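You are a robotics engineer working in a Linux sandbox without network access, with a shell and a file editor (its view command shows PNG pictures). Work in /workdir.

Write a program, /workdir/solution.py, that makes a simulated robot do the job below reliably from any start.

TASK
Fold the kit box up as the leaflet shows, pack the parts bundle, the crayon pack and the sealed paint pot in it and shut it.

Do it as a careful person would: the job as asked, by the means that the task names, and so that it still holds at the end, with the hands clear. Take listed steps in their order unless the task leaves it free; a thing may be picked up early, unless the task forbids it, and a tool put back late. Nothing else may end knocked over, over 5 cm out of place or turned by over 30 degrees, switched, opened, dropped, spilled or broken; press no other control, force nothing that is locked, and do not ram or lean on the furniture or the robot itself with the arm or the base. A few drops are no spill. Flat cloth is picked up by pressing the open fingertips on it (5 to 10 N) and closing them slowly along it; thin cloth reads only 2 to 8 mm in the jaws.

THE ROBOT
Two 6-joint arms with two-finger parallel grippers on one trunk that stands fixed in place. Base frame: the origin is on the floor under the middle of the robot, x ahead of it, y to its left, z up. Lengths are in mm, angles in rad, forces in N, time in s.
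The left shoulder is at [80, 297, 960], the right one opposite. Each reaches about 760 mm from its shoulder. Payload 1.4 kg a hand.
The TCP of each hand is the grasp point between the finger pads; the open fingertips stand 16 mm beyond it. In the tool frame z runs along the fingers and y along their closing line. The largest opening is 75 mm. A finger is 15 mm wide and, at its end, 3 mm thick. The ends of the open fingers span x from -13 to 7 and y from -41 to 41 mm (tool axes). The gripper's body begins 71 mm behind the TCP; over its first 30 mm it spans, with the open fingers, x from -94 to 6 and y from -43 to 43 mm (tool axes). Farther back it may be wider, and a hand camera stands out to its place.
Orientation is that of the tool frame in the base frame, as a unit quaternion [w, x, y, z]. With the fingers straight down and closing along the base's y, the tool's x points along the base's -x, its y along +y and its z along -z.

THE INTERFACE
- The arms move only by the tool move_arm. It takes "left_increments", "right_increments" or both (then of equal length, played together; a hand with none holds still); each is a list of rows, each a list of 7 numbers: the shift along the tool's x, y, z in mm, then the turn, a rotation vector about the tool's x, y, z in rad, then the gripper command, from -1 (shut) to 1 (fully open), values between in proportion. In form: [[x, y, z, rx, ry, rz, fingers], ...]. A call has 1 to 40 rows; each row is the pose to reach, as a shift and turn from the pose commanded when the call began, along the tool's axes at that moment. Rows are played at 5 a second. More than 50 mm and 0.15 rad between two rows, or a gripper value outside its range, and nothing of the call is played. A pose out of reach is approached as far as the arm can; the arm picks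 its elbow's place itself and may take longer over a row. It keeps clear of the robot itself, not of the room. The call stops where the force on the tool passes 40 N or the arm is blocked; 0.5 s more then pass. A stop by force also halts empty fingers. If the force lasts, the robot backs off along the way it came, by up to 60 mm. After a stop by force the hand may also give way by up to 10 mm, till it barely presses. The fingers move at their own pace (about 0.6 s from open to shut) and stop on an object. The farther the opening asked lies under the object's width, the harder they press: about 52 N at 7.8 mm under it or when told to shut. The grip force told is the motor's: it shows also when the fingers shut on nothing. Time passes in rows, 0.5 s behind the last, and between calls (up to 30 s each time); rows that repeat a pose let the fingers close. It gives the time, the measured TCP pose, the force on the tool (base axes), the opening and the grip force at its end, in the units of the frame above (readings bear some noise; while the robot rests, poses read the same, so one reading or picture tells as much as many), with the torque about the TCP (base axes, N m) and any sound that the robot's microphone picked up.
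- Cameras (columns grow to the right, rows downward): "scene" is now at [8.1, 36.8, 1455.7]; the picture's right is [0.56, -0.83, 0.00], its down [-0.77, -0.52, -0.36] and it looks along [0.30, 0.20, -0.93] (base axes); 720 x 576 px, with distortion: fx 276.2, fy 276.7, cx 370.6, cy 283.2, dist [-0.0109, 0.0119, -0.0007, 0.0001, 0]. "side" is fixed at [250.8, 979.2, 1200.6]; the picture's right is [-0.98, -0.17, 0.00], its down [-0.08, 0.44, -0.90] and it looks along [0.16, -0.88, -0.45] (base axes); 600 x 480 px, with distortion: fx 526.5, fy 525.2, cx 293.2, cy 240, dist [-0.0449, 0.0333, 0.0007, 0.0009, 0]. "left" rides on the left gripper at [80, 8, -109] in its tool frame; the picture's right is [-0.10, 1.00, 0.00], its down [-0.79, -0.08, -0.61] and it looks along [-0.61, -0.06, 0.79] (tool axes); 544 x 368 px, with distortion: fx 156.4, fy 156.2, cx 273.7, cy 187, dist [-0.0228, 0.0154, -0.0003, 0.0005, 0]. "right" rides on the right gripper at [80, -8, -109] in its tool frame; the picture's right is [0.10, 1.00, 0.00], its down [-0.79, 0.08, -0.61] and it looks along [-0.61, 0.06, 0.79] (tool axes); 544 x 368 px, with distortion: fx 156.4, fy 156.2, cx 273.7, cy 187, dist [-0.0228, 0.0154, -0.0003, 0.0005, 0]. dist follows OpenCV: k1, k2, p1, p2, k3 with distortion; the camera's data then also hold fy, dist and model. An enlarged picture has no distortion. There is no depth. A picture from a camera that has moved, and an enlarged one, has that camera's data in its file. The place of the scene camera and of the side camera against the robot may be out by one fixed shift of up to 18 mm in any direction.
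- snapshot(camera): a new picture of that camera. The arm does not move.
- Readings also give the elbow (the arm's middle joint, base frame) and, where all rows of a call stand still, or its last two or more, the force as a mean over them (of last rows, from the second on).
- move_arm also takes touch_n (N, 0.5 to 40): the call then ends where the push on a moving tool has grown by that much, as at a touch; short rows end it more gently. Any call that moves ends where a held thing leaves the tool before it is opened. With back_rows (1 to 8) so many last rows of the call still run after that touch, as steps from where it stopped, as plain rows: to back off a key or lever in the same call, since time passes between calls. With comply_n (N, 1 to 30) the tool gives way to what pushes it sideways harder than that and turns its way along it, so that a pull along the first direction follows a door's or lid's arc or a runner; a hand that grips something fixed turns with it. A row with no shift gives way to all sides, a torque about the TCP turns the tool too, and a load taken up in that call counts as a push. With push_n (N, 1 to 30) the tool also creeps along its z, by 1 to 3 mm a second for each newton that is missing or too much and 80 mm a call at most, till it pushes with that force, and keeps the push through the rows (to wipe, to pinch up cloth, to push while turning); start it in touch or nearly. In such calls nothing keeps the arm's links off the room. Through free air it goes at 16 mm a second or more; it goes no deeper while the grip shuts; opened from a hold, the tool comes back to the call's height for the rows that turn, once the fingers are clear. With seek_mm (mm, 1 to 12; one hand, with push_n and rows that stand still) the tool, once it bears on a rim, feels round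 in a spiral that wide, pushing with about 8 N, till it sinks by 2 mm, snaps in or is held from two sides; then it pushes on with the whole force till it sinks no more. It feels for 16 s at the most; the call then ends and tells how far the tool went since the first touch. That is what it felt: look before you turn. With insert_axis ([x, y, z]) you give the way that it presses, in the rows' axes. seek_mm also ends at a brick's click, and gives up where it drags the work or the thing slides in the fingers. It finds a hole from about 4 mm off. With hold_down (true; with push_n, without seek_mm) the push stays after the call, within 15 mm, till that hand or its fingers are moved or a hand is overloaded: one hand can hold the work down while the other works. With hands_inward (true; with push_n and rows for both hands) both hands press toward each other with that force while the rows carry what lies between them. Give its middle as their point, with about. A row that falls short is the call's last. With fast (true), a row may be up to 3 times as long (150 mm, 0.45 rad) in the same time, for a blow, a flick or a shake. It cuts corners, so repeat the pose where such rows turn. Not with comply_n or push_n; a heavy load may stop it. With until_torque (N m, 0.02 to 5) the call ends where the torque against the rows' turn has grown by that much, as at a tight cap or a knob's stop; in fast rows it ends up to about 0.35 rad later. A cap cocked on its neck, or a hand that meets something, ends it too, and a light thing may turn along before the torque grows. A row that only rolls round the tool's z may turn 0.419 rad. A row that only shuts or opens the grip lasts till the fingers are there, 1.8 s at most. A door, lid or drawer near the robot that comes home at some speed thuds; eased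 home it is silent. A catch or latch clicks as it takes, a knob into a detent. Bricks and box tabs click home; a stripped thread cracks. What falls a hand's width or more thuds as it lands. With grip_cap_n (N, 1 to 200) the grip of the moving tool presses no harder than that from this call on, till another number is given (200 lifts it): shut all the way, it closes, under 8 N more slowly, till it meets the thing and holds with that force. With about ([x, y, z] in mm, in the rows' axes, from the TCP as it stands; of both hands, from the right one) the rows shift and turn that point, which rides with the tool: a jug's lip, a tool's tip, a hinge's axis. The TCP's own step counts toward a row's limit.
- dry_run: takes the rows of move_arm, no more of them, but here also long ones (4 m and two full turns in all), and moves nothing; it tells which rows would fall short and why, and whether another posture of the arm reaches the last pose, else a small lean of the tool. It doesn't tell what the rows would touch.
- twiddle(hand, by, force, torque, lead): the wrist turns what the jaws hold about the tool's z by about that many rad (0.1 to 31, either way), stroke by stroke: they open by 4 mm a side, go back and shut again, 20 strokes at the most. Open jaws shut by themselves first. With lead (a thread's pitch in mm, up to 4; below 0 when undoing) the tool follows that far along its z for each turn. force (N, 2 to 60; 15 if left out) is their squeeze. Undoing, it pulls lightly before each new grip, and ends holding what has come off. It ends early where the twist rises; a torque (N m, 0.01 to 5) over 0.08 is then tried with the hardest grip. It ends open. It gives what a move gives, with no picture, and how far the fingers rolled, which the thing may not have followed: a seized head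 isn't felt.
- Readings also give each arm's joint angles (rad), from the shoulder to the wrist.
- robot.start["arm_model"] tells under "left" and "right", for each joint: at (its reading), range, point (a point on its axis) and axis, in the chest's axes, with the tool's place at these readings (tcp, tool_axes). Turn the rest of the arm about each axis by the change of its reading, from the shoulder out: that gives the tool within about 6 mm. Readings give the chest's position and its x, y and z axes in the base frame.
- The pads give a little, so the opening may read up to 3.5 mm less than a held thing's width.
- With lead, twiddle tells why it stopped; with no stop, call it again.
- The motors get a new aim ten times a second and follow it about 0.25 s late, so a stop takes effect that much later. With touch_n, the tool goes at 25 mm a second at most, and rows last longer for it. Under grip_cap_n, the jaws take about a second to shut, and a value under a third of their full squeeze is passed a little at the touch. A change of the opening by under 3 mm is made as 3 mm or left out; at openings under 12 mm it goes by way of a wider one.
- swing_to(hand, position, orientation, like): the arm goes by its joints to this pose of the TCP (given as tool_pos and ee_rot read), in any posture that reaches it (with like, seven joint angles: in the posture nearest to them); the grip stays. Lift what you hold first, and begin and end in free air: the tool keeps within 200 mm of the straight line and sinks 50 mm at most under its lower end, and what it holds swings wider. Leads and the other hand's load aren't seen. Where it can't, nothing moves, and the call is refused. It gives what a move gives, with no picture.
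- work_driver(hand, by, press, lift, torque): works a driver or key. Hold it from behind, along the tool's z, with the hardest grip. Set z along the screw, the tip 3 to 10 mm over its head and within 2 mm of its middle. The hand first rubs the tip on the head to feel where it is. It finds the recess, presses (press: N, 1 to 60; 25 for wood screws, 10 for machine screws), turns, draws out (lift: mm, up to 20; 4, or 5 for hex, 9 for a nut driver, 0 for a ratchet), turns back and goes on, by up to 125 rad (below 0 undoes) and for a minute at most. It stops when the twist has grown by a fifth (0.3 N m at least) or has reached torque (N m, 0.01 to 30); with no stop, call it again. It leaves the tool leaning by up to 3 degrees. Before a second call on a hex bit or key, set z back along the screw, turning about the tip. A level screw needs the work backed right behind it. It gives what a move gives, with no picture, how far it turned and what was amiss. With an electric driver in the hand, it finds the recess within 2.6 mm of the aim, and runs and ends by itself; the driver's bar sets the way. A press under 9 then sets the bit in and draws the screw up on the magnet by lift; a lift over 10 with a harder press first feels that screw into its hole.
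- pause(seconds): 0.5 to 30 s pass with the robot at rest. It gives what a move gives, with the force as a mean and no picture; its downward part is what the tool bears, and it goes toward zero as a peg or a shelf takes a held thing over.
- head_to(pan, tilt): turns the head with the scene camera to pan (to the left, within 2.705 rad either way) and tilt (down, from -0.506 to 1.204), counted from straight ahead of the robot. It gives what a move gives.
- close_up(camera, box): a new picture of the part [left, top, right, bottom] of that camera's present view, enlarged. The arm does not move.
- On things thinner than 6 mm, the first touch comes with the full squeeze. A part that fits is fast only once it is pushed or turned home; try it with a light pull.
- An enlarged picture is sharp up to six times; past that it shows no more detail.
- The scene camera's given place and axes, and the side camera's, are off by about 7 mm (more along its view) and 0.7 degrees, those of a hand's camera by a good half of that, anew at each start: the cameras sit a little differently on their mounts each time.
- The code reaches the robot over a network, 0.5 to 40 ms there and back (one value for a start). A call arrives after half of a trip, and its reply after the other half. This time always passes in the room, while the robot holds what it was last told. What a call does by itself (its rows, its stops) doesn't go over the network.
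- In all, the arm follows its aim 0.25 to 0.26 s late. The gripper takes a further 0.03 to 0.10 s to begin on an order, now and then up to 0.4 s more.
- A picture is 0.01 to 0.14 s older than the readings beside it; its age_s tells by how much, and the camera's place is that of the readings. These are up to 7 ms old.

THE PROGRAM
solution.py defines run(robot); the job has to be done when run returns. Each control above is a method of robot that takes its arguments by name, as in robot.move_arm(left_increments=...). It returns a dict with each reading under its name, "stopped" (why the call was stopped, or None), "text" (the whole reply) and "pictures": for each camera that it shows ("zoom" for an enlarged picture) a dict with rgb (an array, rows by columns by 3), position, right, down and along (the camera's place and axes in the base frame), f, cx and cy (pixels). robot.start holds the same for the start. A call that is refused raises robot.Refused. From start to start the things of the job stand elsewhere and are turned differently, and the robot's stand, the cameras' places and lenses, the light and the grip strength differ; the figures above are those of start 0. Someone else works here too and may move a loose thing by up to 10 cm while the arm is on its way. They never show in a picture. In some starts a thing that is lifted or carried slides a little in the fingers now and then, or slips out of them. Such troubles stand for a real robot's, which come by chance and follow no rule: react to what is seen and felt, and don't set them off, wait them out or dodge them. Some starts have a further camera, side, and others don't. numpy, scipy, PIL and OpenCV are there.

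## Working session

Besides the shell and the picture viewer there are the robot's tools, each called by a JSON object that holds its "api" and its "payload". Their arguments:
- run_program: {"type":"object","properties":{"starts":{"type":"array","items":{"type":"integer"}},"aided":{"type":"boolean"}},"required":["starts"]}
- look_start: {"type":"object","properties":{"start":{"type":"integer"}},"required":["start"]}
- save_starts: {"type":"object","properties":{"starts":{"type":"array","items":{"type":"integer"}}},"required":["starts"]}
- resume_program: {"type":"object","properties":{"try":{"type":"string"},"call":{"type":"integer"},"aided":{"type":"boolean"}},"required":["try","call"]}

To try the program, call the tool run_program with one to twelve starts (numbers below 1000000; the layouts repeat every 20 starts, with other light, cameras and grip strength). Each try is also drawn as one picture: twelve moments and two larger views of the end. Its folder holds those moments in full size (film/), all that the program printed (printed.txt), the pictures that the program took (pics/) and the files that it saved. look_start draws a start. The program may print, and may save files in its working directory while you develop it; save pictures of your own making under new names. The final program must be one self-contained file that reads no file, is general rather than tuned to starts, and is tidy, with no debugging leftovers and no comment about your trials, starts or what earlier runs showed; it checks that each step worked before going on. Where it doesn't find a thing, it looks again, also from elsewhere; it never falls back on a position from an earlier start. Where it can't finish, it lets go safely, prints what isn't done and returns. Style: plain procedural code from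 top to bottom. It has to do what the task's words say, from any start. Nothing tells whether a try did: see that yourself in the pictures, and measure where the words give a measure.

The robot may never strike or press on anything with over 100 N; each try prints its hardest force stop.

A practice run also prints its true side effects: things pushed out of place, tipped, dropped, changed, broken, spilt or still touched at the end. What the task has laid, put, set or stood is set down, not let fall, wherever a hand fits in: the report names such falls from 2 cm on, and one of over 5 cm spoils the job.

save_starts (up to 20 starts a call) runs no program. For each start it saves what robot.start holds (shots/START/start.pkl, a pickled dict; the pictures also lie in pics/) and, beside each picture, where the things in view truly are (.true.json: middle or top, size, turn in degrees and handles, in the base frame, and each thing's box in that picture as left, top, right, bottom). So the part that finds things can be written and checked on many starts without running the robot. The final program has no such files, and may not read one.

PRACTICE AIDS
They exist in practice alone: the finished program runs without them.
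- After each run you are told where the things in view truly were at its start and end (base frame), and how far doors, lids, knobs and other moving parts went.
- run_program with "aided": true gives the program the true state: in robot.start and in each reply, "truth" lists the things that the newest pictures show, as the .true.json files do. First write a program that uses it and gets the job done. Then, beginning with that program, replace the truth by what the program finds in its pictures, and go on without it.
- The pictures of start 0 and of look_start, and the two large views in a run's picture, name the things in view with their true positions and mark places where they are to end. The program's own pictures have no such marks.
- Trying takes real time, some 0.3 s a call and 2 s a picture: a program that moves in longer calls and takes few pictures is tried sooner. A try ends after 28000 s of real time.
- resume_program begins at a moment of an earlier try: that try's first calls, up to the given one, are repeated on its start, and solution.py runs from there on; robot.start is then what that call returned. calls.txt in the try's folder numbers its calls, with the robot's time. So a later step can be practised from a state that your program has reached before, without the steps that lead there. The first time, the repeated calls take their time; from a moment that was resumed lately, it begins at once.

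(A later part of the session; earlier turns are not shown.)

```bash
cd /workdir && ls && wc -l core.py see.py dev.py job.py && cat show.sh
```

```text
__pycache__
an1.py
an2.py
an3.py
an4.py
an4_19.pkl
an5.py
an6.py
cal18.pkl
core.py
core_v1.py
dev.py
exp.py
f2.py
f3.py
f4.py
feas.py
geo.pkl
geo.py
job.py
job_v1.py
lib.py
mock.py
mont.py
outl.py
pack.py
pack_v1.py
pics
r1.py
reach.py
runs
see.py
see_v1.py
shots
show.sh
solution.py
start0
t1.py
t10.py
t11.py
t12.py
t13.py
t14.py
t2.py
t3.py
t4.py
t5.py
t6.py
t7.py
t8.py
t9.py
tabulate.py
top.py
top2.py
truepose.npy
vis.py
  316 core.py
  400 see.py
   54 dev.py
  566 job.py
 1336 total
#!/bin/bash
# show.sh pattern [run] : lines of a run (default newest)
d=$(ls -d runs/${2}* | tail -1); grep -E "$1" $d/printed.txt | sed 's/\. / /g; s/\.\]/]/g; s/\[ */[/g; s/  */ /g' | cut -c1-170
```

```bash
cd /workdir && cat core.py
```

```text
import re

import numpy as np
import cv2
from scipy.ndimage import map_coordinates
from scipy.optimize import least_squares, minimize
from scipy.spatial.transform import Rotation

HANDS = ("left", "right")
X, Y, Z = np.eye(3)

# The arm: lengths in mm, joint limits, and how its soft joints behave.
SIGN = {"left": -1, "right": 1}
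BASE = {"left": np.array([60.0, 300, 960]), "right": np.array([60.0, -300, 960])}
LOW = np.array([-2.583, -1.536, 0.035, -1.536, 0.035, -2.059])
HIGH = np.array([3.019, 2.059, 3.054, 1.536, 3.107, 2.059])
UPPER, FORE, BEND, WRIST, TCP_X, TCP_Z = 264.0, 252.25, 0.2402, 74.0, 44.1, 166.4
STIFF = np.array([80.0, 80, 80, 10, 10, 10])
TIP = np.array([0.0, 0, 16])
PARKED, DRAWN_IN = {"left": -1.3, "right": -0.5}, (0, 1.7, 1.3, 1.57, 0)
# Balls (middle in the tool's frame, radius) that hold a hand, and the front edge (x, z) of the shelf that bears the arms.
HAND_BALLS = np.array([(-44, 0, -95, 48), (-44, 0, -166, 45), (80, 8, -109, 20), (0, 0, 0, 25)])
SHELF = (160, 862)
TABLE = 740.0

S = {}


class Stuck(Exception):
    """A step could not be done."""


def unit(v):
    return np.asarray(v, float) / np.linalg.norm(v)


def rot(v):
    return Rotation.from_rotvec(v).as_matrix()


def rotvec(R):
    return Rotation.from_matrix(R).as_rotvec()


def heading(deg):
    return np.array([np.cos(np.radians(deg)), np.sin(np.radians(deg)), 0])


def axes(camera, lean=0.0, toward=0.0):
    """Tool axes: fingers down, camera on the side `camera`, the hand leaning toward `toward` (degrees)."""
    x = heading(camera)
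    return rot(np.radians(lean) * heading(toward + 90)) @ np.column_stack([x, np.cross(-Z, x), -Z])


def chain(hand, q):
    """TCP, tool axes, and a point and the axis of each joint."""
    s = SIGN[hand]
    out = heading(np.degrees(s * q[0]))
    side = np.cross(Z, out)
    pitch = q[1] + q[2] + q[3]
    upper, fore, wrist, x0 = (np.sin(a) * out + np.cos(a) * Z
                              for a in (q[1], q[1] + q[2] - BEND, pitch, pitch + np.pi / 2))
    points = BASE[hand] + np.cumsum([0 * Z, 20 * out, UPPER * upper, FORE * fore, WRIST * wrist, 0 * Z], axis=0)
    z = np.sin(q[4]) * wrist + s * np.cos(q[4]) * side
    x = np.cos(q[5]) * x0 + s * np.sin(q[5]) * np.cross(z, x0)
    R = np.column_stack([x, np.cross(z, x), z])
    return points[4] + TCP_X * x + TCP_Z * z, R, points, np.array([s * Z, side, side, side, s * x0, s * z])


def solve(hand, p, R):
    """Joint angles for a pose or an array of poses, and the room left to the nearest limit (below 0: out of reach)."""
    s, dot = SIGN[hand], lambda a, b: (a * b).sum(axis=-1)
    x, z = R[..., 0], R[..., 2]
    w = p - TCP_X * x - TCP_Z * z - BASE[hand]
    swing = np.arctan2(w[..., 1], w[..., 0])
    out = np.stack([np.cos(swing), np.sin(swing), 0 * swing], axis=-1)
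    pitch = np.arctan2(dot(z, out), z[..., 2]) % (2 * np.pi)
    yaw = np.arcsin(np.clip(np.cross(out, z)[..., 2], -1, 1))
    x0 = np.cos(pitch)[..., None] * out - np.sin(pitch)[..., None] * Z
    roll = np.arctan2(dot(x, np.cross(z, x0)), dot(x, x0))
    a, b = dot(w, out) - 20 - WRIST * np.sin(pitch), w[..., 2] - WRIST * np.cos(pitch)
    span = np.hypot(a, b)
    elbow = np.arccos(np.clip((span ** 2 - UPPER ** 2 - FORE ** 2) / (2 * UPPER * FORE), -1, 0.98))
    shoulder = np.arctan2(a, b) - np.arctan2(FORE * np.sin(elbow), UPPER + FORE * np.cos(elbow))
    q = np.stack([s * swing, shoulder, elbow + BEND, pitch - shoulder - elbow - BEND, np.pi / 2 - s * yaw, s * roll], axis=-1)
    motor = q - S["offset"][hand]
    return q, np.minimum(np.minimum(motor - LOW, HIGH - motor).min(axis=-1), (UPPER + FORE - 8 - span) / 100)


def drag(q):
    """How far each joint trails its aim, and how far it sags."""
    out = np.clip(q[1], 0, 0.95)
    return (np.radians([0.26, 0.55 + 0.65 * out, 0.55, 0.65, 0.46, 0.4]),
            np.radians([0, 0.45 * out ** 2, 0.13, 0, 0, 0]))


def read_joints(hand):
    return np.delete(S["reply"][hand + "_joint angles"], 2)


def true_joints(hand):
    return read_joints(hand) + S["offset"][hand]


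def to_base(p, R):
    RB, tB = S["box"]
    return tB + RB @ p, RB @ R


def to_box(p, R):
    RB, tB = S["box"]
    return RB.T @ (p - tB), RB.T @ R


def where(hand, point=TIP):
    """Where a point of the tool is, in the box's frame."""
    p, R = to_box(*chain(hand, true_joints(hand))[:2])
    return p + R @ point


def anchor(hand):
    """Give the arm an absolute aim at the place where it is, so that later steps are known exactly."""
    q = np.clip(read_joints(hand), LOW + 0.02, HIGH - 0.02)
    p, R = chain(hand, q)[:2]
    S["reply"] = S["robot"].swing_to(hand=hand, position=p.tolist(),
                                     orientation=np.roll(Rotation.from_matrix(R).as_quat(), 1).tolist())
    S["aim"][hand] = q
    S["goal"][hand] = q + S["offset"][hand]
    S["load"][hand] = np.zeros(6)
    S["lead"][hand] = np.zeros(6)


def bridged(hand, rows):
    """The rows, with more put in between where a step would be too long."""
    last, result = S["aim"][hand], []
    for aim, opening in rows:
        (p0, R0), (p1, R1) = chain(hand, last)[:2], chain(hand, aim)[:2]
        parts = int(max(np.linalg.norm(p1 - p0) / 42, np.linalg.norm(rotvec(R0.T @ R1)) / 0.135)) + 1
        result += [(last + (aim - last) * k / parts, opening) for k in range(1, parts + 1)]
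        last = aim
    return result


def send(aims, **options):
    """Play lists of (motor angles, opening), one list for each hand that moves."""
    S["let go"] = False
    while any(aims.values()):
        aims = {hand: bridged(hand, rows) for hand, rows in aims.items() if rows}
        count, call = min(40, max(map(len, aims.values()))), {}
        for hand, rows in aims.items():
            rows = (rows + rows[-1:] * count)[:count]
            p0, R0 = chain(hand, S["aim"][hand])[:2]
            call[hand + "_increments"] = []
            for q, opening in rows:
                p, R = chain(hand, q)[:2]
                call[hand + "_increments"].append([*(R0.T @ (p - p0)).tolist(), *rotvec(R0.T @ R).tolist(),
                                                   float(np.clip(opening / 37.5 - 1, -1, 1))])
            S["aim"][hand], S["opening"][hand] = rows[-1]
        reply = S["reply"] = S["robot"].move_arm(**call, **options)
        S["clicks"] += reply["text"].count("click")
        if "heard" in reply["text"]: print("   SOUND", [l for l in reply["text"].split("\n") if "heard" in l])  #dev
        stopped, short = reply["stopped"], [hand for hand in aims if hand + " hand out of reach" in reply["text"]]
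        if stopped or short:
            print("   !", stopped and stopped[:75], [l[:80] for l in reply["text"].split("\n") if "out of reach" in l])  #dev
            meant = {key: dict(S[key]) for key in ("goal", "load", "lead")}
            for hand in (aims if stopped else short):
                anchor(hand)
            if short or "left the tool" not in stopped:
                raise Stuck(stopped or "out of reach")
            S.update(meant, **{"let go": True})
            count = min([count] + [int(row) for row in re.findall(r"row (\d+)", stopped)])
            aims = {hand: rows + rows[-1:] for hand, rows in aims.items()}
        aims = {hand: rows[count:] for hand, rows in aims.items()}


def motor_rows(hand, goals):
    """Motor aims for (true angles, torques, opening): each joint is led by its drag and by its load."""
    rows = []
    for q, load, opening in goals:
        band, sag = drag(q)
        S["lead"][hand] = np.clip(S["lead"][hand] + 6 * (q - S["goal"][hand]), -band, band)
        S["goal"][hand], S["load"][hand] = q, load
        aim = np.clip(q - S["offset"][hand] + S["lead"][hand] - sag + load / STIFF, LOW + 0.01, HIGH - 0.01)
        aim[2] = max(aim[2], BEND + 0.15)
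        rows.append((aim, opening))
    return rows


def pose_joints(hand, p, R, point=TIP):
    return solve(hand, *to_base(np.asarray(p, float) - R @ point, R))


def step(p, R=None, opening=None, point=TIP, push=(0, 0, 0), pace=25.0, wait=0):
    """One leg of a path: that point of the tool goes straight to p (box frame), pushing with `push` N."""
    return dict(p=np.asarray(p, float), R=R, opening=opening, point=np.asarray(point, float),
                push=np.asarray(push, float), pace=pace, wait=wait)


def path_goals(hand, legs):
    goals = []
    q, load0, opening0 = S["goal"][hand], S["load"][hand], S["opening"][hand]
    for leg in legs:
        p0, R0 = to_box(*chain(hand, q)[:2])
        p0 = p0 + R0 @ leg["point"]
        R1 = R0 if leg["R"] is None else leg["R"]
        opening = opening0 if leg["opening"] is None else leg["opening"]
        q1, room = pose_joints(hand, leg["p"], R1, leg["point"])
        if room < -0.03:
            print("   !", leg["p"].round(), q1.round(2), S["box"][1])  #dev
            raise Stuck(f"the {hand} hand can't reach its work")
        tcp, R, points, spins = chain(hand, q1)
        load = np.cross(spins, tcp + R @ leg["point"] - points) @ (S["box"][0] @ leg["push"]) * S["firmness"] / 1000
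        bent = chain(hand, q1 + load / STIFF)
        load /= max(1, np.linalg.norm(bent[0] - tcp) / 122, np.linalg.norm(rotvec(R.T @ bent[1])) / 0.39)
        turn = rotvec(R0.T @ R1)
        span = max(np.linalg.norm(leg["p"] - p0), 200 * np.linalg.norm(turn), 100 * np.abs((load - load0) / STIFF).max())
        count = max(1, int(np.ceil(span / leg["pace"])))
        for k in range(1, count + 1):
            s = k / count
            q = pose_joints(hand, p0 + (leg["p"] - p0) * s, R0 @ rot(turn * s), leg["point"])[0]
            goals.append((q, load0 + (load - load0) * s, opening))
        goals += goals[-1:] * leg["wait"]
        load0, opening0 = load, opening
    return goals


def follow(hand, *legs, **options):
    return send({hand: motor_rows(hand, path_goals(hand, legs))}, **options)


def move(hand, p, R=None, opening=None, point=TIP, push=(0, 0, 0), pace=25.0, wait=0, **options):
    return follow(hand, step(p, R, opening, point, push, pace, wait), **options)


def swing(hand, *postures, opening=None):
    """Go through these true joint angles, joint by joint."""
    q0, goals = S["goal"][hand], []
    for q in postures:
        count = int(np.abs((q - q0) * [1.6, 1.4, 1.2, 1, 1, 1]).max() / 0.12) + 1
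        goals += [(q, np.zeros(6), S["opening"][hand] if opening is None else opening) for q in np.linspace(q0, q, count + 1)[1:]]
        q0 = q
    send({hand: motor_rows(hand, goals)})


def settle(hand, within=0.8):
    """In free air: lead each joint on until the tool is where it was sent."""
    for _ in range(3):
        miss = S["goal"][hand] - true_joints(hand)
        (p0, R0), (p1, R1) = chain(hand, S["goal"][hand])[:2], chain(hand, true_joints(hand))[:2]
        if np.linalg.norm(p1 - p0) < within and np.linalg.norm(rotvec(R0.T @ R1)) < within / 120:
            break
        band, sag = drag(S["goal"][hand])
        lag = S["aim"][hand] + sag - read_joints(hand)
        lead = np.where(miss * lag > 0, np.maximum(np.abs(lag), 0.8 * band), 0.9 * band) * np.sign(miss)
        lead = np.where(np.abs(miss) < 0.0013, 0.5 * lag, lead)
        S["lead"][hand] = np.clip(lead, -1.6 * band, 1.6 * band)
        aim = np.clip(S["goal"][hand] - S["offset"][hand] + S["lead"][hand] - sag, LOW + 0.01, HIGH - 0.01)
        send({hand: [(aim, S["opening"][hand])] * 2})


def width(hand):
    return S["reply"][hand + "_width"]


def aimed(hand, **more):
    """The leg that keeps the hand where it was last sent."""
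    p, R = to_box(*chain(hand, S["goal"][hand])[:2])
    return step(p + R @ TIP, R, **more)


def backed(leg, by, **more):
    """That leg, drawn back along the fingers."""
    return dict(leg, p=leg["p"] - by * leg["R"][:, 2], **more)


def toward_shoulder(hand, p):
    """Heading (degrees) and distance from a point of the box's frame to the arm's base."""
    d = to_box(BASE[hand], np.eye(3))[0] - p
    return np.degrees(np.arctan2(d[1], d[0])), np.hypot(d[0], d[1])


def eased(hand, leg, z):
    """The joints for a leg at height z, leaned and drawn toward the shoulder as far as it takes to get there."""
    back, p = toward_shoulder(hand, leg["p"])[0], np.array([*leg["p"][:2], z])
    ways = [pose_joints(hand, p + max(0, k - 9) * 12 * heading(back),
                        rot(np.radians(4 * min(k, 9)) * heading(back + 90)) @ leg["R"], leg["point"]) for k in range(24)]
    return max(ways, key=lambda way: min(way[1], 0.04))[0]


def lift(hand, height=75):
    leg = aimed(hand)
    swing(hand, *[eased(hand, leg, min(z, height)) for z in np.arange(leg["p"][2] + 40, height + 30, 40)])


def travel(hand, leg, height=75):
    """Up, over at that height, and down to that leg."""
    lift(hand, height)
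    anchor(hand)
    q = eased(hand, leg, max(leg["p"][2], height))
    swing(hand, *[np.array([q[0], *DRAWN_IN])] * int(abs(q[0] - S["goal"][hand][0]) > 0.9), q, opening=leg["opening"])
    follow(hand, dict(leg, push=np.zeros(3), pace=25.0, wait=1))


def park(hand):
    if np.abs(S["goal"][hand] - [PARKED[hand], *DRAWN_IN]).max() > 0.15:
        lift(hand)
        anchor(hand)
        swing(hand, np.array([S["goal"][hand][0], *DRAWN_IN]), np.array([PARKED[hand], *DRAWN_IN]))


def wake(robot):
    S.update(robot=robot, reply=robot.start, aim={}, goal={}, load={}, lead={}, eye={}, angle={}, clicks=0, holds=False, firmness=1.0,
             offset={hand: np.zeros(6) for hand in HANDS}, opening={hand: 75.0 for hand in HANDS},
             box=(np.eye(3), np.array([0, 0, TABLE])))
    for hand in HANDS:
        anchor(hand)
```

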